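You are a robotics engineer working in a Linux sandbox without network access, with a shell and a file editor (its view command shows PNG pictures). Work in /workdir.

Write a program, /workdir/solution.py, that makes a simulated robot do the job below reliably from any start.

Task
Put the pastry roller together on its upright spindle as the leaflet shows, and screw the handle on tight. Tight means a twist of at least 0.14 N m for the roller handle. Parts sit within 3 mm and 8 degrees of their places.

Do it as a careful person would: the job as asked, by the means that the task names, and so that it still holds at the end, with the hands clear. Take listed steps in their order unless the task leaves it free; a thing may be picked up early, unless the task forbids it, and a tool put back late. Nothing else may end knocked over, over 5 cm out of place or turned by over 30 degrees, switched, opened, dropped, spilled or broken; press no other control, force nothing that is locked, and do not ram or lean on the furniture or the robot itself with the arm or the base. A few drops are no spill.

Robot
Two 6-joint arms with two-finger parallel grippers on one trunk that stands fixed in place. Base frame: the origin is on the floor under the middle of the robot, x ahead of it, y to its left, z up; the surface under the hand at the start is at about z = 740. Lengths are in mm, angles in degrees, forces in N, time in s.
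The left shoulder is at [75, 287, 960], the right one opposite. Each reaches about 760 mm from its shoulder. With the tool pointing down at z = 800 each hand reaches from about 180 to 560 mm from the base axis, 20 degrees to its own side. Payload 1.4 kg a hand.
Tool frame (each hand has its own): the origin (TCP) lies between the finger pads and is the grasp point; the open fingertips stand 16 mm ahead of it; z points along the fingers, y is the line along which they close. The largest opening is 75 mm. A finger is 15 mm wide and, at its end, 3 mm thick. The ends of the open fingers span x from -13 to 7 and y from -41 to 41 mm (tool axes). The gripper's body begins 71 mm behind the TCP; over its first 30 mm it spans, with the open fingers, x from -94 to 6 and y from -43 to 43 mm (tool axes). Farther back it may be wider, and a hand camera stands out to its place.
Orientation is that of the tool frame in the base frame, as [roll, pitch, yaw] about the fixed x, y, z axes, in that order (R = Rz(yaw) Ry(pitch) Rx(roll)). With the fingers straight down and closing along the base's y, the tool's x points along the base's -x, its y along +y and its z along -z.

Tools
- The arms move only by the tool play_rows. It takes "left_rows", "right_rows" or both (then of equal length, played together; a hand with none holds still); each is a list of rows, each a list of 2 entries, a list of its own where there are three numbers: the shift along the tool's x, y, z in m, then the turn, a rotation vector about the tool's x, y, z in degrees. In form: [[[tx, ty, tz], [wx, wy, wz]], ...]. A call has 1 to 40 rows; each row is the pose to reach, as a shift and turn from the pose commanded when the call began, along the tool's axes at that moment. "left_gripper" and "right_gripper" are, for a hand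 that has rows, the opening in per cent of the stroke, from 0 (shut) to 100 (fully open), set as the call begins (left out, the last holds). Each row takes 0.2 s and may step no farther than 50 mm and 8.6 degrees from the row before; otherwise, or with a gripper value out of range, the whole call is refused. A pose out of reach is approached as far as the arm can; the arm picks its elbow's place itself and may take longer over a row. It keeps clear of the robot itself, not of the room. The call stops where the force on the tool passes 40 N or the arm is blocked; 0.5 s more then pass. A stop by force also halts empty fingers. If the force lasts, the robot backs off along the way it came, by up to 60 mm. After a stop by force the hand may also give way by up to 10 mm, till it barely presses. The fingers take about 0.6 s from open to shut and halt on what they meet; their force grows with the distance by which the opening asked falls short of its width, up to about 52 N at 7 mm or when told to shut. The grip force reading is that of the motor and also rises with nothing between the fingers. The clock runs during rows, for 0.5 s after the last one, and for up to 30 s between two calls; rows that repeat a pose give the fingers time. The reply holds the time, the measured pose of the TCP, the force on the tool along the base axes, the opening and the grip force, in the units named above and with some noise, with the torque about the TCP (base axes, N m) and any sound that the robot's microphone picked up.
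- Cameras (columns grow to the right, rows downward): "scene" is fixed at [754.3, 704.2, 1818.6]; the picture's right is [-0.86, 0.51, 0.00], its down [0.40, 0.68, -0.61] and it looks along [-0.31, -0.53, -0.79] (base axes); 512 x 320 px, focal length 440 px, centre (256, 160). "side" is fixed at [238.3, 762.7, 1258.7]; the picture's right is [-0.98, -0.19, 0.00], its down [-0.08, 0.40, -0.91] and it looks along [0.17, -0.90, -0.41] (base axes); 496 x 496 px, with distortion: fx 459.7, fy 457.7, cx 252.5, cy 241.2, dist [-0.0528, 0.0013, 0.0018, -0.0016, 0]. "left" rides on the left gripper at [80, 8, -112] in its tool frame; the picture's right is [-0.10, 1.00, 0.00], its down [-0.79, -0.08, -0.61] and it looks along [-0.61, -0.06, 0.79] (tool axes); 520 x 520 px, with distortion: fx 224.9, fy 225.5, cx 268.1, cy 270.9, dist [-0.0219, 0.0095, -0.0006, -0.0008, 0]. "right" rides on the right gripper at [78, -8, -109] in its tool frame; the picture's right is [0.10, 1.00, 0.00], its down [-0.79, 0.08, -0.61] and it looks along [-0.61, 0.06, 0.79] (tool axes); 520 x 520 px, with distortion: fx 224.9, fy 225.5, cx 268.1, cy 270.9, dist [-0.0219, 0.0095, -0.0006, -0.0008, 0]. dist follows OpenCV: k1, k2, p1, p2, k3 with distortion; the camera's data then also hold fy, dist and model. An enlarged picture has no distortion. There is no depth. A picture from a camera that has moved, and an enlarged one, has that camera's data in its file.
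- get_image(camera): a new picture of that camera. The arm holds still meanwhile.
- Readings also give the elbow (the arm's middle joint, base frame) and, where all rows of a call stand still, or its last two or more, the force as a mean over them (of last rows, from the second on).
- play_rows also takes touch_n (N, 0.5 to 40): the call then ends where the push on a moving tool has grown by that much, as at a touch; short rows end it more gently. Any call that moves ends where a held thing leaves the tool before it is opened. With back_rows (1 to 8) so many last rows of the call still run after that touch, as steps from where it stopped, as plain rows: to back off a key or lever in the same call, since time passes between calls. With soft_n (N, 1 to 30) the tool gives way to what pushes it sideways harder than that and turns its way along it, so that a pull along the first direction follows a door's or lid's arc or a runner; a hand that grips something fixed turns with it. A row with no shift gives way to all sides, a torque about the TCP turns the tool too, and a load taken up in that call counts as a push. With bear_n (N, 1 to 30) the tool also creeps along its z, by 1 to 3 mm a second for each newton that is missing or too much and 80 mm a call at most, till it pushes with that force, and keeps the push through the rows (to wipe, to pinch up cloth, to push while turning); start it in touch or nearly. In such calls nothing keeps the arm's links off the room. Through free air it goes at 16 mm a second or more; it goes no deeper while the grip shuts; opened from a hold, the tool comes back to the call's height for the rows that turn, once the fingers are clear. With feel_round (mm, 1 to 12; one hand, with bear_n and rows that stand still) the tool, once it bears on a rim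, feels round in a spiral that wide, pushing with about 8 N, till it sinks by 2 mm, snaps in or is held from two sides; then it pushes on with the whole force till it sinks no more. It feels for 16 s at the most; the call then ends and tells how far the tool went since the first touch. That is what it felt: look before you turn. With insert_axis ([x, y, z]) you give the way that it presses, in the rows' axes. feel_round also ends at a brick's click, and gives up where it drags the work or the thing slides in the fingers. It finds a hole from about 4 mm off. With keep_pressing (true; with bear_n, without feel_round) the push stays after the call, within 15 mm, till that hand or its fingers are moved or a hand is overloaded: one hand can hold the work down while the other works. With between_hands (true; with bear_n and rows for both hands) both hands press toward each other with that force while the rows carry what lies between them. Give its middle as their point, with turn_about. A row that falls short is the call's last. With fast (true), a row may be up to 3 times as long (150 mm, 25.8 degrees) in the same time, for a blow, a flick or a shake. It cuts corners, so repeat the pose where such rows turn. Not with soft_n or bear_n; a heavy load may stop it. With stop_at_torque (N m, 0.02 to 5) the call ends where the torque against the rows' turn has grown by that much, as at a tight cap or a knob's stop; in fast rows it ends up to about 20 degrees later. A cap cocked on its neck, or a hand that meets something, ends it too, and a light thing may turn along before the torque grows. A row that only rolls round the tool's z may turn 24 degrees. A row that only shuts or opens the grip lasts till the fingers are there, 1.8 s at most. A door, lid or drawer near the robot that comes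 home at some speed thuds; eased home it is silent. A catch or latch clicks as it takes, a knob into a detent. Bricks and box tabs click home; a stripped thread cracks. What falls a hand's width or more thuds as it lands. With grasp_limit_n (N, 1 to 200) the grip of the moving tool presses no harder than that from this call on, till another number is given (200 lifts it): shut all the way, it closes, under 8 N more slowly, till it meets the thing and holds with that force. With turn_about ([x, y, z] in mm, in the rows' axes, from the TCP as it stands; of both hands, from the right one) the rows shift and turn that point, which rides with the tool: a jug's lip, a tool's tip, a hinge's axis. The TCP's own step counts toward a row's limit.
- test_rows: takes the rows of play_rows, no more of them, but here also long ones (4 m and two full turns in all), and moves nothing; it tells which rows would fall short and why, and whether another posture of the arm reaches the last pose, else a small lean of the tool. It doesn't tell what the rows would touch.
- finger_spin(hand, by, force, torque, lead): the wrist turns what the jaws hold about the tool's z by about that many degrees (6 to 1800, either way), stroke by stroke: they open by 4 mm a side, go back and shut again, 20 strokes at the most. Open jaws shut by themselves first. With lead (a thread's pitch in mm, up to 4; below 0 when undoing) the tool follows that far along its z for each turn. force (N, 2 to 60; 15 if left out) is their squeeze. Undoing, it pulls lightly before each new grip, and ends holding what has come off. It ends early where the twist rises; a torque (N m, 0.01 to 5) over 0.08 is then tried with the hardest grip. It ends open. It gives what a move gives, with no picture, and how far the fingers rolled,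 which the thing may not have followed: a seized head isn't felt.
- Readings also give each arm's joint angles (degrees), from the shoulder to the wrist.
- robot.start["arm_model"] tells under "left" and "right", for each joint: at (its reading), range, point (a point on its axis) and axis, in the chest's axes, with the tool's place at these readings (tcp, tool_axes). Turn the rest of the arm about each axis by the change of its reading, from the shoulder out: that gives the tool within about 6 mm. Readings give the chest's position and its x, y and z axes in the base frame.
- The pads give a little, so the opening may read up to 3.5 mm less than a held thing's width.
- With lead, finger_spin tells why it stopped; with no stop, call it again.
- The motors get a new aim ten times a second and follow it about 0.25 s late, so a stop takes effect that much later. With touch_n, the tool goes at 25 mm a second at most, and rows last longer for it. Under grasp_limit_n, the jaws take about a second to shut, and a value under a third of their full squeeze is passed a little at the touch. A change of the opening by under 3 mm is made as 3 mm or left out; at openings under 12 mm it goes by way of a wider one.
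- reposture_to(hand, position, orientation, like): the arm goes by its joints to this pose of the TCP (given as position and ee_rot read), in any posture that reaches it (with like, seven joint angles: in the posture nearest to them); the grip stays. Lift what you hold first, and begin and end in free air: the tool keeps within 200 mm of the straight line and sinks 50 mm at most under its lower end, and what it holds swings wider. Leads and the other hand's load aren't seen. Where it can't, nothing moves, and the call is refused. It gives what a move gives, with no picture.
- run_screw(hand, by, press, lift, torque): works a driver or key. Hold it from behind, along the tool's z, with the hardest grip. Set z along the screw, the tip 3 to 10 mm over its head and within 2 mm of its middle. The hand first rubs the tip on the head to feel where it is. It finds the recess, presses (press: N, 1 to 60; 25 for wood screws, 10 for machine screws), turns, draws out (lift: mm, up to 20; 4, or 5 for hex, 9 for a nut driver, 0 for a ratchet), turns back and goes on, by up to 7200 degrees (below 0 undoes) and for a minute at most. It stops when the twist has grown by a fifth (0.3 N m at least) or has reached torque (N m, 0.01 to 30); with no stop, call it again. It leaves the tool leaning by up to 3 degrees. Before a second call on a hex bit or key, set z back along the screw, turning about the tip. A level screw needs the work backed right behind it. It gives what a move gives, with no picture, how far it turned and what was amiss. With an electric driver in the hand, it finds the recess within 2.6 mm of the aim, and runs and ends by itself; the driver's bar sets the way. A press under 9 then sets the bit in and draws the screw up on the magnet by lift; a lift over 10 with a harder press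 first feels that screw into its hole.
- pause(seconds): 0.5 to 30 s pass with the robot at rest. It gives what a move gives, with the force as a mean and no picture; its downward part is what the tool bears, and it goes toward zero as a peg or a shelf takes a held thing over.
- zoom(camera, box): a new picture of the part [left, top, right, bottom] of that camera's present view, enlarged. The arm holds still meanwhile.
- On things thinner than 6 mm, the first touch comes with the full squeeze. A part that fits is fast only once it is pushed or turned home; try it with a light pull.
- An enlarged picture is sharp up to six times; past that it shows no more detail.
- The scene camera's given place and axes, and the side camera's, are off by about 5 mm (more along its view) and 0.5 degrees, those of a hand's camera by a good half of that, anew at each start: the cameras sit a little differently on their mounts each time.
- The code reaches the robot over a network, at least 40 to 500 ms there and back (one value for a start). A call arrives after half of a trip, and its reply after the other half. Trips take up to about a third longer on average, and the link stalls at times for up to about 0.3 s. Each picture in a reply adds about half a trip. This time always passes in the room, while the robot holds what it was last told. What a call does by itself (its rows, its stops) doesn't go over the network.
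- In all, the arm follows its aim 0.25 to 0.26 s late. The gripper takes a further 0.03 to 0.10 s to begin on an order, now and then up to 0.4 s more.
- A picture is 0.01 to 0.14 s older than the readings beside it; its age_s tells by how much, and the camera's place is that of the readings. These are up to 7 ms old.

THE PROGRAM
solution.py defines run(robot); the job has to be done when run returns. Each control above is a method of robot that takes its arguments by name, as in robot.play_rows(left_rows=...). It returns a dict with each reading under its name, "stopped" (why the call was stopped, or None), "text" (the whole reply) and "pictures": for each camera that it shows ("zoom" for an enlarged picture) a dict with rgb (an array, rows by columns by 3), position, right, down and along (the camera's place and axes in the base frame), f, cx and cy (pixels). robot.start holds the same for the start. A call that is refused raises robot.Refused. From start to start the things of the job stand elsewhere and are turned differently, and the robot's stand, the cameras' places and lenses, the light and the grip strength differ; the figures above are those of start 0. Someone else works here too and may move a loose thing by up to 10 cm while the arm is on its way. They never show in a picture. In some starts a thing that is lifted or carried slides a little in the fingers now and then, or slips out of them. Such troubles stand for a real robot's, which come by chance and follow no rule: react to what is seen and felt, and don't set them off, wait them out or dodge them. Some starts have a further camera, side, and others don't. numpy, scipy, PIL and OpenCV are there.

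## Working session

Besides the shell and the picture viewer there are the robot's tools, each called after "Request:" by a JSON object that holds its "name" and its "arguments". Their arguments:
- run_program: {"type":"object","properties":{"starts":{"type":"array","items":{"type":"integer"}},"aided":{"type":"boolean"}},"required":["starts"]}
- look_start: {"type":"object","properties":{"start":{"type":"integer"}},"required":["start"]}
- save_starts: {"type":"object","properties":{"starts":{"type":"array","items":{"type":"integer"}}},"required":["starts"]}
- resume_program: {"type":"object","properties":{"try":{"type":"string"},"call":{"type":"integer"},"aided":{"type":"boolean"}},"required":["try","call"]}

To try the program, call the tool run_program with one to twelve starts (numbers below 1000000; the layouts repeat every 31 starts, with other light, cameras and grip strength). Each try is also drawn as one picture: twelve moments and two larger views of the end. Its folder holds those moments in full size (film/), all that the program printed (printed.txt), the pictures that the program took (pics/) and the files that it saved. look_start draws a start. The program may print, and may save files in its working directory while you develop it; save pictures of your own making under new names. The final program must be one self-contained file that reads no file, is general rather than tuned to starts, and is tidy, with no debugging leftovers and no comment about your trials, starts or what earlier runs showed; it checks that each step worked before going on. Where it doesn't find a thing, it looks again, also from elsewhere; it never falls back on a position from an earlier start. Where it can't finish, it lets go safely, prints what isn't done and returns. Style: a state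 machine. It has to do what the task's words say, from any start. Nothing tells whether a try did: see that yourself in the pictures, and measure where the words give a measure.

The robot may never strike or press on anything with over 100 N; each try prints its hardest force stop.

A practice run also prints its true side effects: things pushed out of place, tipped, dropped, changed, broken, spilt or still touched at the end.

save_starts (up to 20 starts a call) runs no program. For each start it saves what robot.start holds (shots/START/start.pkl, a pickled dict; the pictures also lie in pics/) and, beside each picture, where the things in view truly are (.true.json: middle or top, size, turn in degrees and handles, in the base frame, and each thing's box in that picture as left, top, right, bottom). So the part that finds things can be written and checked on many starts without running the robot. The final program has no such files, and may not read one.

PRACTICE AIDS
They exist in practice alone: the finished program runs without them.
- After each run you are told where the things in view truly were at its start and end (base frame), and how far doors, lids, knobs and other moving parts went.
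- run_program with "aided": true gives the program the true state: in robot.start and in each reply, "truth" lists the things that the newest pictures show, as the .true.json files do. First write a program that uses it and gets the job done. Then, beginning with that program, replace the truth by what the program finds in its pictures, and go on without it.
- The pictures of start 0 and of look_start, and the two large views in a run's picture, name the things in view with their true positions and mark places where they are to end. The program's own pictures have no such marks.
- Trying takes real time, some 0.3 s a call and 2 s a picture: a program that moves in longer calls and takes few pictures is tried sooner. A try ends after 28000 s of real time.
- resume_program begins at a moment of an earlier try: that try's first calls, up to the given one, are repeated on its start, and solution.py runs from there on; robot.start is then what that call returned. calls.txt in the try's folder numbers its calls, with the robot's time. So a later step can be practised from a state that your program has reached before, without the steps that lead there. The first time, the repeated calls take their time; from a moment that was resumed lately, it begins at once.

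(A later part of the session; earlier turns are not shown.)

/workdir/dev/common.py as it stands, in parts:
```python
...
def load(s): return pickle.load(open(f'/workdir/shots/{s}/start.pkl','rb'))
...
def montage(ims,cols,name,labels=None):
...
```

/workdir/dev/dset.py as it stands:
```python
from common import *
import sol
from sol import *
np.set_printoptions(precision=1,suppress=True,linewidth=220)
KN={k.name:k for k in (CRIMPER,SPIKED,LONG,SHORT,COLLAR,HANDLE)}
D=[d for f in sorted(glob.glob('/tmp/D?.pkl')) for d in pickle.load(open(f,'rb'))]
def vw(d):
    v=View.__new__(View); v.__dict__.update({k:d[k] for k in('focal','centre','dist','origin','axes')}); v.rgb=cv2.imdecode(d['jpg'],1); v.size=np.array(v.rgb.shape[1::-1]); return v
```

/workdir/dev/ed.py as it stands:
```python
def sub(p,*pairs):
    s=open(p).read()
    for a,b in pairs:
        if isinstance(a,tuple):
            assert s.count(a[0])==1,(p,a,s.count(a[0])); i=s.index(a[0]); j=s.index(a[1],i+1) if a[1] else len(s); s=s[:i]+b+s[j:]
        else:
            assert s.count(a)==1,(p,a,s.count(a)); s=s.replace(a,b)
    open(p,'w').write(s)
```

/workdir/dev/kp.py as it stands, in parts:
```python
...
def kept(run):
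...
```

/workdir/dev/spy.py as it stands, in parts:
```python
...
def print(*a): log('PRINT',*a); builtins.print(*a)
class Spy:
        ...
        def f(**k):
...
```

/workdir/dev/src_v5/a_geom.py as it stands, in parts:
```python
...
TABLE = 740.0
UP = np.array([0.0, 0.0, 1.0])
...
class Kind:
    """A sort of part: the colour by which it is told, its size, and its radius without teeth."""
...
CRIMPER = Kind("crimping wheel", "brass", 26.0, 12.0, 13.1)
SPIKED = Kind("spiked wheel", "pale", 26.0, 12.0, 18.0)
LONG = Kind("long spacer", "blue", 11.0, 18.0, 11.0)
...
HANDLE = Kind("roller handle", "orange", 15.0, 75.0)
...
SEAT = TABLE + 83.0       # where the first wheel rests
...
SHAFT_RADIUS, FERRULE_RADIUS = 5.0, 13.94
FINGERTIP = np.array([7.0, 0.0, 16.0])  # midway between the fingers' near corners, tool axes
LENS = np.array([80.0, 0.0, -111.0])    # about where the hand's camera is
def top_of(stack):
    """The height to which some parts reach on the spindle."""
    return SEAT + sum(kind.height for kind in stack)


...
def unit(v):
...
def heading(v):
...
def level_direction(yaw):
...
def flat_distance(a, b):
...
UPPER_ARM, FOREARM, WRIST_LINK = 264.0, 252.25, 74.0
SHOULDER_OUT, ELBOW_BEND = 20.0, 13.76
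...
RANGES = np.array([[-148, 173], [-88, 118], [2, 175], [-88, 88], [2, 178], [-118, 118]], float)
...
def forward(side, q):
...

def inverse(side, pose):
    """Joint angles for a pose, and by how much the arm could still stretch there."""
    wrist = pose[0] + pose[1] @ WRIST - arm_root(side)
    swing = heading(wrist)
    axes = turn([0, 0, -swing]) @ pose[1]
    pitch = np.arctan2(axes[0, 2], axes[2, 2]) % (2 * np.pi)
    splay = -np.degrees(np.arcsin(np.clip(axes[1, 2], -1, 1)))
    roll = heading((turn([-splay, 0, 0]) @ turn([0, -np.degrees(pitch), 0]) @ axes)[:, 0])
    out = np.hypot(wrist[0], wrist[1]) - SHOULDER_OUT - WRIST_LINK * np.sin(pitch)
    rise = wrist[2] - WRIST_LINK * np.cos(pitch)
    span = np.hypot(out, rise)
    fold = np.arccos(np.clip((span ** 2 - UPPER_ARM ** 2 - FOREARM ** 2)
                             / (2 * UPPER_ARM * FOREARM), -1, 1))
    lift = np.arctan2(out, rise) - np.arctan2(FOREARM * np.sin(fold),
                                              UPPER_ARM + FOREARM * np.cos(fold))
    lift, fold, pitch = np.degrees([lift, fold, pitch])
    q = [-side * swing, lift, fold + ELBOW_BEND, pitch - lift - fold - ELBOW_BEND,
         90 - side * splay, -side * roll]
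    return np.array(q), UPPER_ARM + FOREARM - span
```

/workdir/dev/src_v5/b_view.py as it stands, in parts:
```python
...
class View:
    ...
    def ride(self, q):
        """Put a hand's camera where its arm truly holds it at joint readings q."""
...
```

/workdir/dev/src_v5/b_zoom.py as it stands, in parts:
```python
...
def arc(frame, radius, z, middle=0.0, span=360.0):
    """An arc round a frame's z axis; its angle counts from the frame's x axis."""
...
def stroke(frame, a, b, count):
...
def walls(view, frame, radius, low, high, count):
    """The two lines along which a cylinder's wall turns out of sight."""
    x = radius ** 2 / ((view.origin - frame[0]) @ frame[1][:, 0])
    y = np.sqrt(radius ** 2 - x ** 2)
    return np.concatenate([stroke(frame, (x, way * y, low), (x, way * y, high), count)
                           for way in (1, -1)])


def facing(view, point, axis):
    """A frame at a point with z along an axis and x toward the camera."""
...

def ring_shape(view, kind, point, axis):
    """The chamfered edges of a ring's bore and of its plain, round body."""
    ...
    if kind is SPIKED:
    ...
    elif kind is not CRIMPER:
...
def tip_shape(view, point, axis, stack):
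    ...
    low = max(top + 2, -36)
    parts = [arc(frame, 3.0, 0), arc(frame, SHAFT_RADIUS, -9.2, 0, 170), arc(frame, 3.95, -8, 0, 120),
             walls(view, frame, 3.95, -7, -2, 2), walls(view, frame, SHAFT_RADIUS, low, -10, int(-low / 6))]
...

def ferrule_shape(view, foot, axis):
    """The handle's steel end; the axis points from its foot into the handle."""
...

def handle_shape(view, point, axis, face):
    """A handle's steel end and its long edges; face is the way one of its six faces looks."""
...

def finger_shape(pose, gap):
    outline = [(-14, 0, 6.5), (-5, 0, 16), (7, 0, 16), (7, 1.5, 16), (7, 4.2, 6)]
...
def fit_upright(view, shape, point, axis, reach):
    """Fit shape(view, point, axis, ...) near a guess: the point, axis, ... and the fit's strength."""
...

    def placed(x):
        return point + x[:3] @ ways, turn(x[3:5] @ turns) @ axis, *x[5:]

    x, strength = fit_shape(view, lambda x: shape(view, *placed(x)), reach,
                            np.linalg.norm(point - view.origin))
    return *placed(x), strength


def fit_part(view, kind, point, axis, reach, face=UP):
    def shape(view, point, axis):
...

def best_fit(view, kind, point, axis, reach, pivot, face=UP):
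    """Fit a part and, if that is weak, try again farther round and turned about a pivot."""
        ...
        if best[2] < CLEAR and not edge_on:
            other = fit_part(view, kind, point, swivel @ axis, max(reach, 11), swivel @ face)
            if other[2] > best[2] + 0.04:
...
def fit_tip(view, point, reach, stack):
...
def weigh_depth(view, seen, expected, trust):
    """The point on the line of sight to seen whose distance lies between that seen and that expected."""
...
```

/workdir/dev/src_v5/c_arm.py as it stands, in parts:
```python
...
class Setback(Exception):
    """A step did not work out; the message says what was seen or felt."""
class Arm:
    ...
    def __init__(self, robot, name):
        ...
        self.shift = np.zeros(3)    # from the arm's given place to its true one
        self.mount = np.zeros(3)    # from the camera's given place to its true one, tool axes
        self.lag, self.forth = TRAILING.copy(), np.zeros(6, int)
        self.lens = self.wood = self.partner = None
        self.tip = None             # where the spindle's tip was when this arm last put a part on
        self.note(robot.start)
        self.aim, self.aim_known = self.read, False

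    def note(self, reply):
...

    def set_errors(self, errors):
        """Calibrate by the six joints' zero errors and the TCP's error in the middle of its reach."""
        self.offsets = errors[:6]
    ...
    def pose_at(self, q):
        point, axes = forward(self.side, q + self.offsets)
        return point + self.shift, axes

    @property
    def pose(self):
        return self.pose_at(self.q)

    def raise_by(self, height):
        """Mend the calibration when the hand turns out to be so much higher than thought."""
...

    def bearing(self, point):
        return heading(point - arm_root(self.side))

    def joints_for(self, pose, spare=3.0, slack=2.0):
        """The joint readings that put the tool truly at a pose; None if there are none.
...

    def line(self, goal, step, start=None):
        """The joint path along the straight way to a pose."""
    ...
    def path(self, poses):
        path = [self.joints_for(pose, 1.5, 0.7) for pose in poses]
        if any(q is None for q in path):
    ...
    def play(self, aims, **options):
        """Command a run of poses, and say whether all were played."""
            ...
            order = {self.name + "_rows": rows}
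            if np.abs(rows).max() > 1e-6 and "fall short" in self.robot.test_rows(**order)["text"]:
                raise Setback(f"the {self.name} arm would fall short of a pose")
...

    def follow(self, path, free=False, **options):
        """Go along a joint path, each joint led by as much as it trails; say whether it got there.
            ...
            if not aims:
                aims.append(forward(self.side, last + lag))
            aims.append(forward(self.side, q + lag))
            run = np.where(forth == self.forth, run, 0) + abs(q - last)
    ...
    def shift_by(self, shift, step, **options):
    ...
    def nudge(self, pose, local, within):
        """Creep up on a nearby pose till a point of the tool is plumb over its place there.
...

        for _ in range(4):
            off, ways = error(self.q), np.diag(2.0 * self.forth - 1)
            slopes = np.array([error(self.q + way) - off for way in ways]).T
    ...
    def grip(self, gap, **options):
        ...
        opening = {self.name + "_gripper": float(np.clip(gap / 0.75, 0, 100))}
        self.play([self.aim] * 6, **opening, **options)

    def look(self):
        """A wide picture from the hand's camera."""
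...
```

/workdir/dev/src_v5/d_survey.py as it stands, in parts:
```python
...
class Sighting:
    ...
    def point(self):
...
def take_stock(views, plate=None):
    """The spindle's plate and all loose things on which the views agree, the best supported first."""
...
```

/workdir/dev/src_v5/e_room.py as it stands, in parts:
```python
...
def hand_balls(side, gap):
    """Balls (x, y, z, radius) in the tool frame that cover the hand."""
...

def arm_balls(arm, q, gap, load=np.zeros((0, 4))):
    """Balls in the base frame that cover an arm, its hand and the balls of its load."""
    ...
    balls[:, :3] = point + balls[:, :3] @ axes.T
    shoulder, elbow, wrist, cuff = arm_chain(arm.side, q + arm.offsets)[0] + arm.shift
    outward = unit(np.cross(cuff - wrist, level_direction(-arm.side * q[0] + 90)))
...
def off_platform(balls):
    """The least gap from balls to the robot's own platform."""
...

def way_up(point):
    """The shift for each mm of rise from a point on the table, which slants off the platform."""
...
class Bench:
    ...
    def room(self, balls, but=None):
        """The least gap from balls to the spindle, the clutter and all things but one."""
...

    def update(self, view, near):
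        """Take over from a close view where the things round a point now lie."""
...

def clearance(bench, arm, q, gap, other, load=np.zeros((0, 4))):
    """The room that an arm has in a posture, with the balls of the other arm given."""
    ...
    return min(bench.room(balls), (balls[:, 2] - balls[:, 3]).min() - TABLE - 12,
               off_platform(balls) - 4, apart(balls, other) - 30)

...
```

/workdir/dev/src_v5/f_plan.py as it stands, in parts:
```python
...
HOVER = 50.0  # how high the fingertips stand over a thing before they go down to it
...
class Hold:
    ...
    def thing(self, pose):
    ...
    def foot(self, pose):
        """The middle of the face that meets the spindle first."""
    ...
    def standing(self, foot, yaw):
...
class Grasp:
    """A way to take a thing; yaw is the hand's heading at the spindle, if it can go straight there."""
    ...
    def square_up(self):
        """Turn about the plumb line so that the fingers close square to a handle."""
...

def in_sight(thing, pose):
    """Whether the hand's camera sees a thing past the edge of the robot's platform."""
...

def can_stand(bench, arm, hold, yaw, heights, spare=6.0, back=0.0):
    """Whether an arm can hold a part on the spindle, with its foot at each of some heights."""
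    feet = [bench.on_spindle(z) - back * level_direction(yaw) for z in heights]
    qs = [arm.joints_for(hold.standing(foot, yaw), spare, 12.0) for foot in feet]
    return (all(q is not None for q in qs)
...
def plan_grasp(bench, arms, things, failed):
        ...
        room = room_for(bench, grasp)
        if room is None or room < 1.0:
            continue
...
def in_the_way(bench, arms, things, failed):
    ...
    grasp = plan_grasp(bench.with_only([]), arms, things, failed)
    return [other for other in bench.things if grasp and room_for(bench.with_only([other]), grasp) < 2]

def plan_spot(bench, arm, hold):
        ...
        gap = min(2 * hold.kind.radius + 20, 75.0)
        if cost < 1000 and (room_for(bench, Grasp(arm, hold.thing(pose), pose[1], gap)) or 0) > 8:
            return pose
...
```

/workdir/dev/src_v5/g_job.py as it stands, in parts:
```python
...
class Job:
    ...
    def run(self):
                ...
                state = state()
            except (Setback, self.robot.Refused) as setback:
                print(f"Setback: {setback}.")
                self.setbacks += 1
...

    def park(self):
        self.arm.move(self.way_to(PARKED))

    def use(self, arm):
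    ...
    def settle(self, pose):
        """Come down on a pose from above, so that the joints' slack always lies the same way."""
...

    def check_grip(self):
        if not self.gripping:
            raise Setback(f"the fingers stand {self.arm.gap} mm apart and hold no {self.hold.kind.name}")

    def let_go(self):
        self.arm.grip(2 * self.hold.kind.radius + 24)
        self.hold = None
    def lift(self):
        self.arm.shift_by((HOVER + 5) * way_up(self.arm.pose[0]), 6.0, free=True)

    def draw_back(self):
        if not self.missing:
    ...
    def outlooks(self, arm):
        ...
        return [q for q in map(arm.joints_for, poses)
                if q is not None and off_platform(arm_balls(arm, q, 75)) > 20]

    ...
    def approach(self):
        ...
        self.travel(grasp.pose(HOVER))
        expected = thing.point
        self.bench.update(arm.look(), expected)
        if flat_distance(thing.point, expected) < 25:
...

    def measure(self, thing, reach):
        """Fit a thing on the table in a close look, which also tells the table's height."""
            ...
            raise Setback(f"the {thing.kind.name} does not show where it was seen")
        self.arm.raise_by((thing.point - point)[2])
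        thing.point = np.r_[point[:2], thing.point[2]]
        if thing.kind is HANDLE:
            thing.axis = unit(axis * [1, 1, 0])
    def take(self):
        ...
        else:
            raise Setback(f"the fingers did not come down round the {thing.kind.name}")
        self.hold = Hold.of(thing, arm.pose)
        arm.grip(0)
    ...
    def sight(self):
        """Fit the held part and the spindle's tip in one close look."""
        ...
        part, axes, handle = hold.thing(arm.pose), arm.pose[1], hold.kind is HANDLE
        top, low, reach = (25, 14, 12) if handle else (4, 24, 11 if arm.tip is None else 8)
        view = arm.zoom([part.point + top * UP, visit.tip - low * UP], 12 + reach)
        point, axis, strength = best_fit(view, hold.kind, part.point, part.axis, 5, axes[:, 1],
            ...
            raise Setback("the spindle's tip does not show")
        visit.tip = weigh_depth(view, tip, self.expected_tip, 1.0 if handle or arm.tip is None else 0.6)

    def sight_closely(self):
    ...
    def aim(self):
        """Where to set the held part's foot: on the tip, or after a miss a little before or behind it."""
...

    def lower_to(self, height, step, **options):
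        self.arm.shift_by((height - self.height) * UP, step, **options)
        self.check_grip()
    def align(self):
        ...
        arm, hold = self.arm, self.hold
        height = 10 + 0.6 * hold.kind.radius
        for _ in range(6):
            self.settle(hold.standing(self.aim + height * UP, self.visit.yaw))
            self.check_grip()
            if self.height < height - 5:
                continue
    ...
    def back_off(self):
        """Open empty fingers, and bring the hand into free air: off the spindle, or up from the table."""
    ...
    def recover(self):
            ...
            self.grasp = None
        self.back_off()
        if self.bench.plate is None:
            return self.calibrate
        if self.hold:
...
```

```bash
cd /workdir/dev; cat > e1.py <<'E'
from ed import sub
sub('src/a_geom.py',
 ('''    """The height to which some parts reach on the spindle."""
    return SEAT + sum(kind.height for kind in stack)''','''    """The height to which some parts reach on the spindle; each beds a little into the one below."""
    return SEAT + sum(kind.height - 0.08 for kind in stack)'''),
 ('SPIKED = Kind("spiked wheel", "pale", 26.0, 12.0, 18.0)','SPIKED = Kind("spiked wheel", "pale", 26.0, 12.0, 18.1)'),
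 ('''def inverse(side, pose):
    """Joint angles for a pose, and by how much the arm could still stretch there."""''','''def inverse(side, pose, reserve=0.0):
    """Joint angles for a pose, and by how much the arm could still stretch there.

    The angles stop short of the pose if that would leave less than a reserve.
    """'''),
 ('''    span = np.hypot(out, rise)
    fold = np.arccos(np.clip((span ** 2 - UPPER_ARM ** 2 - FOREARM ** 2)
''','''    slack = UPPER_ARM + FOREARM - np.hypot(out, rise)
    span = UPPER_ARM + FOREARM - max(slack, reserve)
    fold = np.arccos(np.clip((span ** 2 - UPPER_ARM ** 2 - FOREARM ** 2)
'''),
 ('return np.array(q), UPPER_ARM + FOREARM - span','return np.array(q), slack'))
sub('src/b_zoom.py',
 ('x = radius ** 2 / ((view.origin - frame[0]) @ frame[1][:, 0])','x = radius ** 2 / max((view.origin - frame[0]) @ frame[1][:, 0], radius + 0.1)'),
 (('    parts = [arc(frame, 3.0, 0), arc(frame, SHAFT','def ferrule_shape'),'''    return np.concatenate([arc(frame, 3.05, 0), walls(view, frame, 3.95, -7, -2, 2),
                           arc(frame, 3.95, -8.1, 0, 120), arc(frame, SHAFT_RADIUS, -9.3, 0, 170),
                           walls(view, frame, SHAFT_RADIUS, low, -10, int(-low / 6))])


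'''),
 (('def handle_shape(','def finger_shape'),'''def edges_in_sight(view, point, axis, face):
    """The way to each long edge that a handle shows, and how far it runs; face is the way one face looks."""
    axes = facing(view, point, -axis)[1]
    ways = [level_direction(heading(face @ axes) + corner) for corner in range(30, 360, 60)]
    return [(axes @ way, 66 if way[0] > 0.47 else 36) for way in ways if way[0] > -0.34]


def handle_shape(view, point, axis, edges):
    """A handle's steel end and its long edges."""
    frame = facing(view, point + HANDLE.height / 2 * axis, -axis)
    parts = [ferrule_shape(view, frame[0], -axis)]
    for way, end in edges:
        x, y = HANDLE.radius * unit((way @ frame[1])[:2])
        parts.append(stroke(frame, (x, y, 13), (x, y, end), 8))
    return np.concatenate(parts)


'''),
 ('def ring_shape(view, kind, point, axis):','def ring_shape(view, point, axis, kind):'),
 (('def fit_part(','def best_fit'),'''def fit_part(view, kind, point, axis, reach, face=UP, depth=10):
    if kind is HANDLE:
        shape = partial(handle_shape, edges=edges_in_sight(view, point, axis, face))
    else:
        shape = partial(ring_shape, kind=kind)
    return fit_upright(view, shape, point, axis, (reach, reach, depth, 5, 3))


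'''),
 ('max(reach, 11), swivel @ face)','max(reach, 11), swivel @ face, 22)'))
sub('src/c_arm.py',
 ('''        self.mount = np.zeros(3) ''','''        self.trim = np.zeros(3)     # what adds to that shift near the thing that is being taken
        self.mount = np.zeros(3) '''),
 ('''        self.tip = None             # where the spindle's tip was when this arm last put a part on
        self.note(robot.start)
        self.aim, self.aim_known = self.read, False
''','''        self.tip = None             # where this arm has seen the spindle's tip
        self.restart(robot.start)
'''),
 ('''    def set_errors(self, errors):
''','''    def restart(self, reply, known=False):
        """Take the measured pose for the commanded one, as the robot does after a stop."""
        self.note(reply)
        self.aim, self.aim_known = self.read, known

    def set_errors(self, errors):
'''),
 ('return point + self.shift, axes','return point + self.shift + self.trim, axes'),
 (('    def raise_by(','    def bearing'),'''    def reconcile(self, thing, seen):
        """Share a thing's miss out between the arm's trim and the thing's place, whose height is known."""
        share = (thing.point - seen) * [0.6, 0.6, 1]
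        self.trim, thing.point = self.trim + share, seen + share

'''),
 (('    def joints_for(','    def line('),'''    def posture(self, pose):
        """The joint readings that put the tool truly at a pose, and how far the arm could stretch on."""
        q, stretch = inverse(self.side, (pose[0] - self.shift - self.trim, pose[1]), 1.0)
        return q - self.offsets, stretch

    def joints_for(self, pose, spare=3.0, slack=2.0):
        """The posture for a pose, or None unless the joints keep spare degrees and the arm some slack."""
        q, stretch = self.posture(pose)
        inside = np.all(q > RANGES[:, 0] + spare) and np.all(q < RANGES[:, 1] - spare)
        return q if inside and stretch > slack else None

'''),
 ('self.joints_for(pose, 1.5, 0.7)','self.joints_for(pose, 1.5, -6.0)'),
 (('            if np.abs(rows).max() > 1e-6 and','    def follow('),'''            moving = np.abs(rows).max() > 1e-6
            if moving and self.aim_known and "fall short" in self.robot.test_rows(**order)["text"]:
                raise Setback(f"the {self.name} arm would fall short of a pose")
            reply = self.robot.play_rows(**order, **options)
            self.note(reply)
            self.aim = steps[first + len(rows) - 1]
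            # A row that falls short ends the call too, but only the reply's text says so.
            if (reply["stopped"] or moving and "out of reach" in reply["text"]
                    or np.linalg.norm(self.aim[0] - self.read[0]) > 45):
                self.restart(reply, "now the measured one" in (reply["stopped"] or ""))
                self.partner.restart(reply)
                return False
        return True

    def aim_for(self, q):
        """The pose to command for some joint aims, with the elbow kept from going straight."""
        return forward(self.side, np.r_[q[:2], max(q[2], ELBOW_BEND + 5), q[3:]])

'''),
 ('''                aims.append(forward(self.side, last + lag))
            aims.append(forward(self.side, q + lag))''','''                aims.append(self.aim_for(last + lag))
            aims.append(self.aim_for(q + lag))'''),
 ('''        self.play([self.aim] * 6, **opening, **options)
''','''        for _ in range(2):
            if self.play([self.aim] * 6, **opening, **options):
                break
'''))
sub('src/e_room.py',
 (('def arm_balls(','    shoulder, elbow'),'''def placed(balls, pose):
    return np.c_[pose[0] + balls[:, :3] @ pose[1].T, balls[:, 3]]


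def arm_balls(arm, q, gap, load=np.zeros((0, 4))):
    """Balls in the base frame that cover an arm, its hand and the balls of its load."""
    balls = placed(np.r_[hand_balls(arm.side, round(gap)), load], arm.pose_at(q))
'''),
 ('''def way_up(point):''','''def off_robot(arm, q, gap, balls):
    """The gap to the platform from an arm's balls, and from where the robot takes that hand to be."""
    return off_platform(np.r_[balls, placed(hand_balls(arm.side, round(gap)), forward(arm.side, q))])


def way_up(point):'''),
 ('off_platform(balls) - 4, apart','off_robot(arm, q, gap, balls) - 4, apart'),
 (('    def update(self, view, near):','def clearance('),'''    def recognise(self, view, near):
        """For the known things round a point that a close view shows, how they show there."""
        seen = [thing for thing in take_stock([view], self.plate)[1]
                if flat_distance(thing.point, near) < 170]
        moved = np.array([[min(flat_distance(a.point, b.point), 130) if a.kind is b.kind else 130
                           for b in self.things] for a in seen]).reshape(len(seen), len(self.things))
        return {self.things[j]: seen[i] for i, j in zip(*linear_sum_assignment(moved)) if moved[i, j] < 130}


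'''))
sub('src/b_zoom.py',('''    def placed(x):
        return point + x''','''    def moved(x):
        return point + x'''),('shape(view, *placed(x))','shape(view, *moved(x))'),('return *placed(x), strength','return *moved(x), strength'))
sub('src/f_plan.py',
 (('def in_sight(','def can_stand('),'''def room_to_see(thing, pose):
    """By how much the hand's camera sees a thing past the edge of the robot's platform."""
    ray = np.linspace(pose[0] + pose[1] @ LENS, thing.point - [thing.kind.radius, 0, 0], 25)
    return off_platform(np.c_[ray, np.zeros(len(ray))]) - 1


def room_for(bench, grasp, spare=5.0):
    """The least room, to other things and to the end of the arm's reach, on the way down to a grasp."""
    arm, gaps = grasp.arm, []
    for pose in map(grasp.pose, (0.0, 20.0, HOVER)):
        q = arm.joints_for(pose, spare, -4.0)
        if q is None:
            return -np.inf
        balls = arm_balls(arm, q, grasp.gap)
        outward = (arm.side * balls[:, 1] + balls[:, 3]).max()
        if ((balls[:, 2] - balls[:, 3] < TABLE + 3)[balls[:, 3] > 5].any()
                or outward > max(375, arm.side * grasp.thing.point[1] + 130)):
            return -np.inf
        gaps += [bench.room(balls, grasp.thing), off_robot(arm, q, grasp.gap, balls) - 12,
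                 room_to_see(grasp.thing, pose), arm.posture(pose)[1] + 2]
    return min(gaps)


'''),
 ('spare, 12.0) for foot in feet]','spare, 22.0) for foot in feet]'),
 ('if room is None or room < 1.0:','if room < 1.0:'),
 ('grasp) < 2]','grasp) < 1]'),
 ('(room_for(bench, Grasp(arm, hold.thing(pose), pose[1], gap)) or 0) > 8','room_for(bench, Grasp(arm, hold.thing(pose), pose[1], gap)) > 8'))
sub('src/g_job.py',
 ('''            except (Setback, self.robot.Refused) as setback:
                print(f"Setback: {setback}.")''','''            except Exception as setback:  # whatever went wrong, the hand must get clear
                print(f"Setback: {setback}.")'''),
 ('''            except (Setback, self.robot.Refused) as setback:
                print(f"While''','''            except Exception as setback:
                print(f"While'''),
 ('''    def park(self):
''','''    def park(self):
        self.arm.trim = np.zeros(3)
'''),
 (('    @property\n    def gripping','    def let_go'),'''    def check_grip(self):
        width = 2 * self.hold.kind.radius
        if not 0.62 * width < self.arm.gap < width + 2:
            raise Setback(f"the fingers stand {self.arm.gap} mm apart and hold no {self.hold.kind.name}")

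'''),
 ('''        self.arm.shift_by((HOVER + 5) * way_up(self.arm.pose[0]), 6.0, free=True)
''','''        self.arm.shift_by((HOVER + 5) * way_up(self.arm.pose[0]), 6.0, free=True)
        self.arm.trim = np.zeros(3)
'''),
 (('        expected = thing.point\n','    def measure('),'''        view = arm.look()
        seen = self.bench.recognise(view, thing.point).get(thing, thing)
        ray = unit(seen.point - view.origin)
        nearest = view.origin + ray * ((thing.point - view.origin) @ ray)
        stayed = np.linalg.norm(nearest - thing.point) < 16
        if stayed:
            thing.axis = seen.axis
            arm.reconcile(thing, nearest)
            self.measure(thing, 11)
            view.ride(arm.q)
        for known, seen in self.bench.recognise(view, thing.point).items():
            if known is not thing or not stayed:
                known.point, known.axis = seen.point, seen.axis
        if thing.kind is HANDLE:
            grasp.square_up()
        if stayed and room_for(self.bench, grasp, 3.5) > -1:
            return self.take
        self.failed.append(grasp)
        if len(self.failed) % 4 == 0:
            raise Setback(f"the {thing.kind.name} can't be taken as planned")
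        return self.choose

'''),
 ('''        self.arm.raise_by((thing.point - point)[2])
        thing.point = np.r_[point[:2], thing.point[2]]
''','''        self.arm.reconcile(thing, point)
'''),
 (('        for _ in range(4):\n            self.settle(grasp','        else:\n            raise Setback(f"the fingers did not'),'''        bias = np.zeros(3)
        for leeway in 0.0, 0.7, 1.4, 2.1:
            above = grasp.pose(30.0)[0] - bias, grasp.axes
            self.settle(above)
            arm.nudge(above, FINGERTIP, 1.2)
            arm.shift_by((grasp.pose(-2.0)[0] - arm.pose[0])[2] * way_up(thing.point), 3.0)
            bias += np.clip(arm.pose[0] - grasp.pose()[0], -6, 6) * [0.7, 0.7, 0]
            self.measure(thing, 6)
            miss = arm.pose[0] - grasp.pose()[0]
            ahead = miss @ unit(np.cross(grasp.axes[:, 1], UP))
            if max(abs(ahead) - 5 if thing.kind is HANDLE else abs(ahead + 0.7) - 2.8, miss[2] - 4) < leeway:
                break
'''),
 (('        height = 10 + 0.6 * hold.kind.radius\n','            if self.height < height - 5:'),'''        height, bias = 10 + 0.6 * hold.kind.radius, np.zeros(3)
        for _ in range(7):
            goal = self.aim + height * UP
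            self.settle(hold.standing(goal - bias, self.visit.yaw))
            self.check_grip()
            bias += 0.6 * np.clip(hold.foot(arm.pose) - goal, -8, 8)
'''),
 ('''        top, low, reach = (25, 14, 12) if handle else (4, 24, 11 if arm.tip is None else 8)
''','''        top, low, reach = (25, 14, 12) if handle else (4, 24, 8)
        if arm.tip is None:
            reach = 16
'''),
 ('''        visit.tip = weigh_depth(view, tip, self.expected_tip, 1.0 if handle or arm.tip is None else 0.6)
''','''        if arm.tip is None:  # the first look was a wide one
            arm.tip = visit.tip = tip
            self.sight()
        else:
            visit.tip = weigh_depth(view, tip, arm.tip, 1.0 if handle else 0.6)
'''))
E
python3 e1.py && ./build.sh && python3 -c "import sol" && grep -n "ring_shape\|in_sight\|raise_by\|gripping\|touch_n" src/*.py
```

```text
src/b_zoom.py:36:def ring_shape(view, point, axis, kind):
src/b_zoom.py:75:def edges_in_sight(view, point, axis, face):
src/b_zoom.py:165:        shape = partial(handle_shape, edges=edges_in_sight(view, point, axis, face))
src/b_zoom.py:167:        shape = partial(ring_shape, kind=kind)
src/g_job.py:262:        arm.follow(arm.line((point - 3 * UP, axes), 2.0), touch_n=12)
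src/g_job.py:359:        self.lower_to(-7.0, 1.5, touch_n=18)
src/g_job.py:377:        arm.follow(arm.line(goal, 3.0), touch_n=20)
src/g_job.py:430:                arm.shift_by((low + 9 - arm.pose[0][2]) * UP, 2.0, touch_n=12)
src/g_job.py:434:            arm.shift_by((low - arm.pose[0][2]) * UP, 2.0, touch_n=12)
src/g_job.py:484:        if self.hold and not (self.missing and self.gripping):
src/g_job.py:489:                arm.shift_by(max(TIP + 30 - self.hold.foot(arm.pose)[2], 0) * UP, 3.0, touch_n=20)
src/g_job.py:493:            arm.shift_by((TABLE + 75 - point[2]) * way_up(point), 4.0, touch_n=20)
src/g_job.py:529:        self.arm.shift_by((TABLE + 10 - self.arm.pose[0][2]) * UP, 4.0, touch_n=12)
```

```bash
cd /workdir/dev; cat > e2.py <<'E'
from ed import sub
sub('src/g_job.py',
 ('axes), 2.0), touch_n=12)','axes), 2.0))'),
 ('self.lower_to(-7.0, 1.5, touch_n=18)','self.lower_to(-7.0, 1.5)'),
 ('''    def lower_to(self, height, step, **options):
        self.arm.shift_by((height - self.height) * UP, step, **options)''','''    def lower_to(self, height, step):
        self.arm.shift_by((height - self.height) * UP, step)'''),
 ('arm.line(goal, 3.0), touch_n=20)','arm.line(goal, 3.0))'),
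 ('9 - arm.pose[0][2]) * UP, 2.0, touch_n=12)','9 - arm.pose[0][2]) * UP, 2.0)'),
 ('low - arm.pose[0][2]) * UP, 2.0, touch_n=12)','low - arm.pose[0][2]) * UP, 2.0)'),
 ('if self.hold and not (self.missing and self.gripping):','if self.hold and (arm.gap < 4 or not self.missing):'),
 ('* UP, 3.0, touch_n=20)','* UP, 3.0)'),
 ('way_up(point), 4.0, touch_n=20)','way_up(point), 4.0)'),
 ('''        self.back_off()
        if self.bench.plate is None:''','''        self.back_off()
        self.arm.trim = np.zeros(3)
        if self.bench.plate is None:'''),
 ('off_platform(arm_balls(arm, q, 75)) > 20','off_robot(arm, q, 75, arm_balls(arm, q, 75)) > 20'))
E
python3 e2.py; ./build.sh; cat > t65.py <<'E'
from dset import *
A=pickle.load(open('/tmp/A.pkl','rb')); T={}
for d in A:
    v=vw(d); k=KN[d['kind']]; f=best_fit(v,k,d['guess'],d['axis'],5,d['pose'][1][:,1]); t=fit_tip(v,d['tip'],8,[KN[n] for n in d['stack']])
    e=(f[0]-d['rel']-t[0]); T.setdefault(k.name,[]).append((e@d['u'],np.cross(UP,d['u'])@e,f[2],t[2]))
np.set_printoptions(precision=2)
for k,v in T.items(): v=np.array(v); print(k,len(v),v.mean(0),v.std(0),v.min(0),v.max(0))
E
(time python3 t65.py) 2>&1 | head -8 & (time python3 t14.py $(seq 0 30)) 2>&1 | cut -c1-220; wait
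```

```text
crimping wheel 16 [0.63 0.35 0.7  0.7 ] [1.77 0.54 0.04 0.04] [-1.75 -0.49  0.63  0.64] [5.7  1.83 0.77 0.76]
long spacer 14 [ 0.32 -0.17  0.72  0.72] [1.04 0.34 0.03 0.03] [-1.45 -0.56  0.67  0.65] [1.6  0.71 0.76 0.75]
spiked wheel 38 [-0.67 -0.02  0.61  0.71] [1.26 0.47 0.04 0.04] [-4.47 -1.1   0.52  0.64] [1.49 1.   0.67 0.77]
short spacer 17 [ 1.2  -0.23  0.71  0.73] [0.94 0.39 0.04 0.04] [-0.35 -0.9   0.66  0.65] [2.79 0.59 0.77 0.79]
end collar 9 [0.22 0.25 0.77 0.76] [1.01 0.38 0.02 0.02] [-0.92 -0.43  0.74  0.73] [2.21 0.93 0.8  0.78]

real	0m23.652s
user	0m32.796s
0 l30 r25 r25 r25 r25 r35 l30 r25 r25 r25 r-15 rows 525 8s route max 0.6 med 0.23
1 l35 r30 l35 r30 r30 r30 r30 l35 r30 r30 l5(8) rows 553 8s route max 0.6 med 0.16
2 r25 r25 r25 r25 r25 r15(5) r25 l35 r25 r25 r-10 rows 478 6s route max 0.5 med 0.13
3 r35 r35 l45 r35 r35 r35 l45 r35 r35 r35 r-5 rows 499 5s route max 0.3 med 0.08
4 l40 l40 l40 r45 l40 l45(2) l40 r45 l40 l40 r-10 rows 535 5s route max 0.2 med 0.07
5 l35 l40 l35 r40 l35 r40 l35 r48(8) l35 l35 r-5 rows 577 4s route max 0.2 med 0.07
6 r25 r25 r25 r25 r25 l40 r30 r30 r25 l40 r35* [ 440. -240.] r-10 rows 583 4s route max 0.2 med 0.07
7 l25 r40 l25 l25 l25 r40 l30 r40 l25 l25 r-10 rows 549 3s route max 0.2 med 0.07
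8 r30 r30 r30 r30 r30 r40 r30(1) r30 r30 r30 r-10 rows 480 4s route max 0.3 med 0.09
9 l40 l40 r45 r45 r45 l53 l45 l40 l40 r45 r0 rows 504 4s route max 0.2 med 0.08
10 r25 r25 r25 r25 l35 l35 l35 r25 r25 r25 r5 rows 484 3s route max 0.3 med 0.08
11 r30 r30 l35 r30 l35 l35 r30 l35 r35 r30 r5* [ 440. -220.] r-10 rows 574 4s route max 0.3 med 0.06
12 l25 l25 l25 l25 l25 r35 l25 r35 l45 l25 l-10 rows 533 3s route max 0.2 med 0.08
13 r25 r25 r25 r25 r25 r25 r25 l45 r25 r25 r-10 rows 496 4s route max 0.7 med 0.08
14 r30 r30 r30 r30 r30 r35 r30 r30 r35 l53* [400.  80.] r30 r5 rows 541 3s route max 0.2 med 0.07
15 l25 r30 r30 r30 l25 l25 r30 l25 l25 r30 r-10 rows 533 3s route max 0.3 med 0.10
16 r25 r25 r25 r25 r25 r25 r25 r25 r25 r25 r0* [ 440. -260.] r-5 rows 514 3s route max 0.2 med 0.09
17 l25 r15 l25 r25 r25 l35(6) l25 l-25* [340. 100.] l25 r25 r25 r-10 rows 655 8s route max 0.5 med 0.10
18 l40 r45 l40 r45 r45 r45 l45 r45 l40 l40 l-10* [440. 200.] l-10 rows 625 5s route max 0.2 med 0.08
19 r25 r25 r20 r25 r25 r25 r-20* [ 420. -280.] r25 r25 l40 r25 l5(6) rows 526 6s route max 0.3 med 0.09
20 l40 l45 l40 r51 l40 r51 l40 l45 l40 l40 l48* [420. 180.] l-10 rows 554 8s route max 0.2 med 0.09
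21 r35 r35 r35 r35 r35 r40 r35 l53 r35 r35(7) r25* [380. -80.] r-10 rows 539 5s route max 0.2 med 0.08
22 l25 r35 l25 l25 l25 l25 l25 r35 l25 r35 r-5 rows 538 3s route max 0.2 med 0.08
23 r30 r30 l25 r30 l25 l25 l25 l25 l25 l25 r-10 rows 475 3s route max 0.3 med 0.08
24 l25 r40 l25 l35 l25 l30(6) r40 r40 l25 l25 r5 rows 575 4s route max 0.2 med 0.10
25 l25 r25 l25 r25 l25 r25 r45 l25 l25 l35 l-5(8) rows 554 5s route max 0.3 med 0.08
26 l25 r25 l25 r25 l25 r25 l25 l25 l51(5) l25 r-10 rows 530 5s route max 0.2 med 0.07
27 l40 l40 l40 r40 l40 r40 l40 l40 r40 l40 r-10 rows 530 5s route max 0.2 med 0.06
28 r35 r35 r35 r35 r40 r35(7) r40(2) r35 r40 r35 r5 rows 449 4s route max 0.2 med 0.09
29 r-15* [ 440. -180.] r25 r25 l25 r25 l25 l25 r25 r25 l-30* [420. 160.] l25 nb r-10* [ 440. -220.] r-35(6)* [ 320. -180.] l25 r-10 rows 730 14s route max 0.3 med 0.08
30 r25 r25 r25 r25 r25 r25 l40 r25 r30 r25 r-5 rows 491 3s route max 0.2 med 0.08

real	2m34.640s
user	2m24.260s
sys	0m0.205s
```

```bash
cd /workdir/runs; grep -l "left the tool" */log.txt; for f in $(grep -l "left the tool" */log.txt); do echo == $f; awk '/^[a-z_]+ call/{last=$0} /left the tool/{print last " || " substr($0,1,60); c=0; on=1; next} on&&(/PRINT|^choose/||/^   (left|right) /){print "      " substr($0,1,110); if(++c>=4) on=0}' $f; done; ls -d */ | wc -l
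```

```text
017_start0/log.txt
020_start0/log.txt
027_start0/log.txt
027_start5/log.txt
029_start29/log.txt
== 017_start0/log.txt
take call 35 t 65 ||     STOP 44 stopped in row 8 (left hand): the held thing lef
      PRINT Setback: the fingers stand 0.0 mm apart and hold no crimping wheel
== 020_start0/log.txt
align call 278 t 761 ||     STOP 283 stopped in row 1 (right hand): the held thing l
align call 278 t 761 || PRINT Setback: the right arm was held up: stopped in row 1 (
      choose call 306 t 821 spiked wheel
      PRINT Setback: no spiked wheel was found
      choose call 327 t 865 spiked wheel
      PRINT Setback: no spiked wheel was found
== 027_start0/log.txt
take call 35 t 67 ||     STOP 41 stopped in row 11 (left hand): the held thing le
      PRINT Setback: the fingers stand 0.0 mm apart and hold no crimping wheel.
      choose call 65 t 125 crimping wheel
         right [300.4 -85.1 746. ] yaw 42 lean 25 roll 0 gap 75.0 syaw 36
take call 69 t 131 ||     STOP 77 stopped in row 13 (right hand): the held thing l
      PRINT Setback: the fingers stand 0.0 mm apart and hold no crimping wheel.
      choose call 100 t 193 crimping wheel
         left [305.  -73.3 746. ] yaw -57 lean 30 roll 0 gap 75.0 syaw -42
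      PRINT Setback: the crimping wheel does not go over the spindle's tip.
lay_aside call 286 t 618 ||     STOP 288 stopped in row 6 (left hand): the held thing le
      choose call 291 t 632 crimping wheel
         left [421.2 139.  746. ] yaw -24 lean 30 roll 0 gap 75.0 syaw -42
      PRINT Setback: the left arm can't reach that way.
      choose call 316 t 679 crimping wheel
take call 335 t 713 ||     STOP 341 stopped in row 10 (left hand): the held thing l
      PRINT Setback: the fingers stand 0.0 mm apart and hold no crimping wheel.
      choose call 365 t 772 crimping wheel
         left [486.4 222.5 746. ] yaw 20 lean 30 roll 0 gap 75.0 syaw -42
      PRINT Setback: the left arm can't reach that way.
== 027_start5/log.txt
screw call 337 t 819 ||     STOP 338 stopped in row 17 (right hand): the held thing 
      PRINT The roller is assembled and its handle is tight.
== 029_start29/log.txt
take call 452 t 634 ||     STOP 471 stopped in row 8 (left hand): the held thing le
      PRINT Setback: the fingers stand 0.0 mm apart and hold no crimping wheel.
      choose call 508 t 701 crimping wheel
         left [422.5 163.2 746. ] yaw -51 lean 25 roll 0 gap 75.0 syaw -43
      choose call 536 t 745 end collar
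50
```

```bash
cd /workdir/runs/029_start29; ls pics | awk 'NR>=136 && NR<=146' | tr '\n' ' '; sed -n 462,474p calls.txt | tr '\n' ';'; cat ../../dev/common.py; cat ../../dev/kp.py; sed -n 1,30p ../../dev/t25.py
```

```text
211_zoom.png 218_zoom.json 218_zoom.png 233_zoom.json 233_zoom.png 240_left.json 240_left.png 241_zoom.json 241_zoom.png 254_zoom.json 254_zoom.png 462 646.5 s test_rows;463 647.7 s play_rows;464 647.8 s test_rows;465 648.9 s play_rows;466 649.0 s test_rows;467 652.4 s play_rows;468 652.4 s zoom;469 654.6 s play_rows;470 654.7 s test_rows;471 657.2 s play_rows;472 659.4 s play_rows;473 659.5 s test_rows;474 662.4 s play_rows;import pickle, json, numpy as np, cv2, glob, os
from PIL import Image
def load(s): return pickle.load(open(f'/workdir/shots/{s}/start.pkl','rb'))
def truth(s):
    out={}
    for f in glob.glob(f'/workdir/shots/{s}/pics/*.true.json'):
        for t in json.load(open(f))['things']:
            out[(t['name'],tuple(t.get('centre',t.get('top',[]))))]=t
    return list(out.values())
def montage(ims,cols,name,labels=None):
    h=max(i.shape[0] for i in ims); w=max(i.shape[1] for i in ims)
    rows=(len(ims)+cols-1)//cols
    M=np.zeros((rows*h,cols*w,3),np.uint8)
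    for k,i in enumerate(ims):
        if i.ndim==2: i=np.dstack([i]*3)
        i=np.ascontiguousarray(i).copy()
        if labels: cv2.putText(i,str(labels[k]),(4,16),0,0.55,(255,255,0),2)
        M[k//cols*h:k//cols*h+i.shape[0],k%cols*w:k%cols*w+i.shape[1]]=i
    Image.fromarray(M).save(name)
from common import *
import sol
from sol import *
np.set_printoptions(precision=1,suppress=True,linewidth=200)
def kept(run):
    d=sorted(glob.glob('/workdir/runs/*'+run+'/keep.pkl'))[-1][:-4]; K=[k for f in sorted(glob.glob(d+'*.pkl'),key=lambda f:(len(f),f)) for k in pickle.load(open(f,'rb'))]
    for k in K:
        if 'jpg' in k: k['rgb']=cv2.imdecode(k['jpg'],1)
    return K
def view_of(k):
    v=View(dict(rgb=k['rgb'],f=k['focal'][0],fy=k['focal'][1],cx=k['centre'][0],cy=k['centre'][1],dist=k['dist'],position=k['origin'],right=k['axes'][:,0],down=k['axes'][:,1],along=k['axes'][:,2]),None,k['wood'])
    return v
if __name__=='__main__':
    import sys
    K=kept(sys.argv[1]); tags=sys.argv[2].split(','); cols=int(sys.argv[3]); sz=int(sys.argv[4])
    S=[(i,k) for i,k in enumerate(K) if k['tag'] in tags]
    if len(sys.argv)>5: S=eval('S['+sys.argv[5]+']')
    montage([cv2.resize(k['rgb'],(sz,sz),interpolation=cv2.INTER_AREA) for i,k in S],cols,'m1.png',[f"{i} {k['tag']}" for i,k in S])
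from kp import *
import sys
def draw(v,shapes,sz=600,pad=25):
    im=(255*(v.rgb/255.)**0.6).astype('u1'); P=v.pixels(np.concatenate(shapes)).reshape(-1,2)
    lo,hi=P.min(0),P.max(0); c=(lo+hi)/2; h=(hi-lo).max()/2+pad; s=sz/(2*h)
    M=np.array([[s,0,sz/2-s*c[0]],[0,s,sz/2-s*c[1]]]); im=cv2.warpAffine(im,M,(sz,sz),flags=cv2.INTER_CUBIC)
    for p in P: cv2.circle(im,tuple(np.round((M@[*p,1])*16).astype(int)),12,(0,255,0),-1,cv2.LINE_AA,4)
    return im
if __name__=='__main__':
  K=kept('025_start2'); ims=[];lab=[]
  for i in (3,4,5):
    k=K[i]; v=view_of(k); r=[f for f in k['fits'] if f[0]=='fit_tip'][-1][2]
    print(i,v.rgb.shape,v.focal,np.linalg.norm(r[0]-v.origin),(r[0]-v.origin)[2]); ims.append(draw(v,[capped_tip_shape(v,r[0],r[1])])); lab.append(i)
  for i in (6,7,8):
    k=K[i]; v=view_of(k); ims.append(cv2.resize((255*(v.rgb/255.)**0.6).astype('u1'),(600,600))); lab.append(i)
  montage(ims,3,'m1.png',lab)
```

```bash
cd /workdir/dev; python3 - <<'E'
from common import *
fs=['029_start29/pics/468_zoom.png']+sorted(glob.glob('../runs/027_start0/pics/0[37]*_zoom.png'))[:5]
ims=[cv2.resize((255*(np.array(Image.open(f if f[0]=='.' else '../runs/'+f).convert('RGB'))/255.)**0.7).astype('u1'),(480,480)) for f in fs]
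montage(ims,3,'m1.png',[f[-26:] for f in fs])
E
```

```text
Traceback (most recent call last):
  File "<stdin>", line 3, in <module>
FileNotFoundError: [Errno 2] No such file or directory: '../runs/029_start29/pics/468_zoom.png'
```

View /workdir/dev/m1.png

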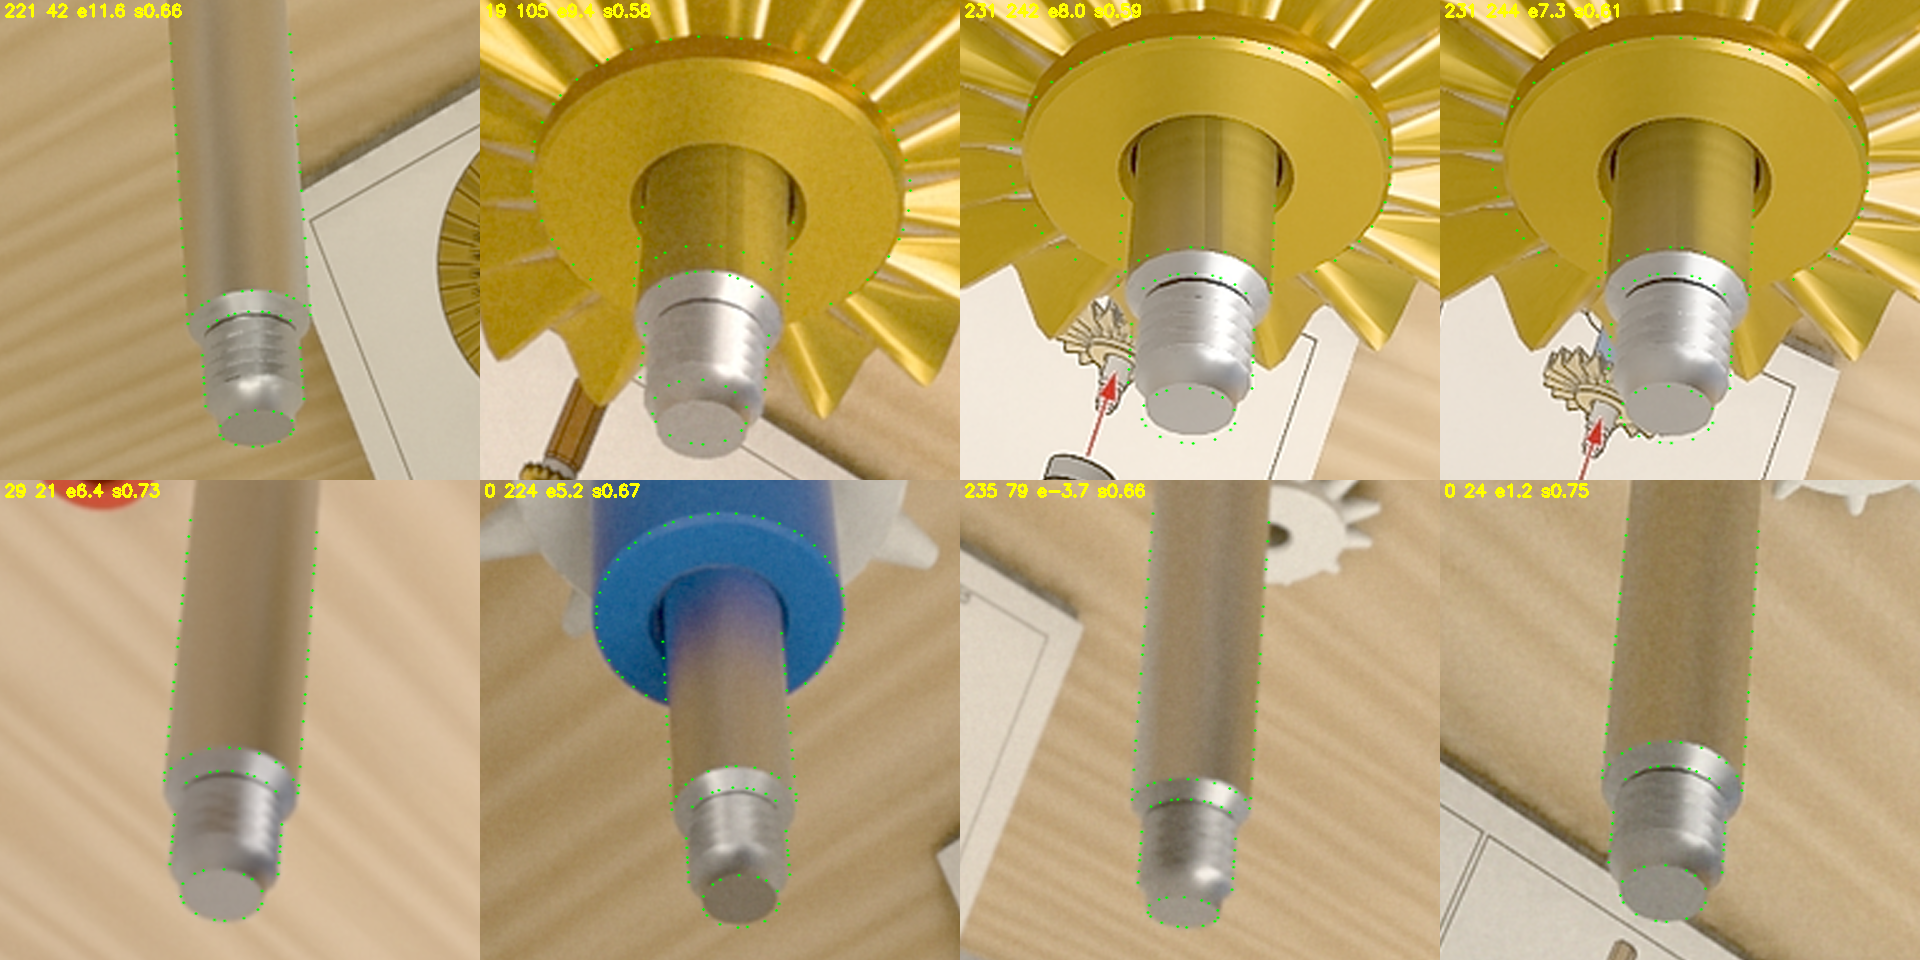

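```bash
cd /workdir/dev; ls ../runs/029_start29/pics | tail -4; ls ../runs/027_start0 | tr '\n' ' '; python3 - <<'E'
from kp import *
K=kept('027_start0'); ims=[];lab=[]
for i,k in enumerate(K):
    if k['tag']=='take' and k['kind']=='crimping wheel':
        r=k['fits'][-1][2]; P,A=k['pose']; f=P+A@FINGERTIP; u=unit(np.cross(A[:,1],UP))
        print(i,k['call'],'ring ahead of corner',round((r[0]-f)@u,1),'corner z rel ring mid',round((f-r[0])[2],1))
        ims.append(cv2.resize((255*(k['rgb']/255.)**0.7).astype('u1'),(480,480))); lab.append(k['call'])
montage(ims[:8],4,'m1.png',lab)
E
```

```text
996_zoom.json
996_zoom.png
999_right.json
999_right.png
calls.txt clutter.png film.png log.txt moves.pkl printed.txt snap.pkl solution.py Traceback (most recent call last):
  File "<stdin>", line 2, in <module>
  File "/workdir/dev/kp.py", line 6, in kept
    d=sorted(glob.glob('/workdir/runs/*'+run+'/keep.pkl'))[-1][:-4]; K=[k for f in sorted(glob.glob(d+'*.pkl'),key=lambda f:(len(f),f)) for k in pickle.load(open(f,'rb'))]
      ~~~~~~~~~~~~~~~~~~~~~~~~~~~~~~~~~~~~~~~~~~~~~~~~~~~~^^^^
IndexError: list index out of range
```

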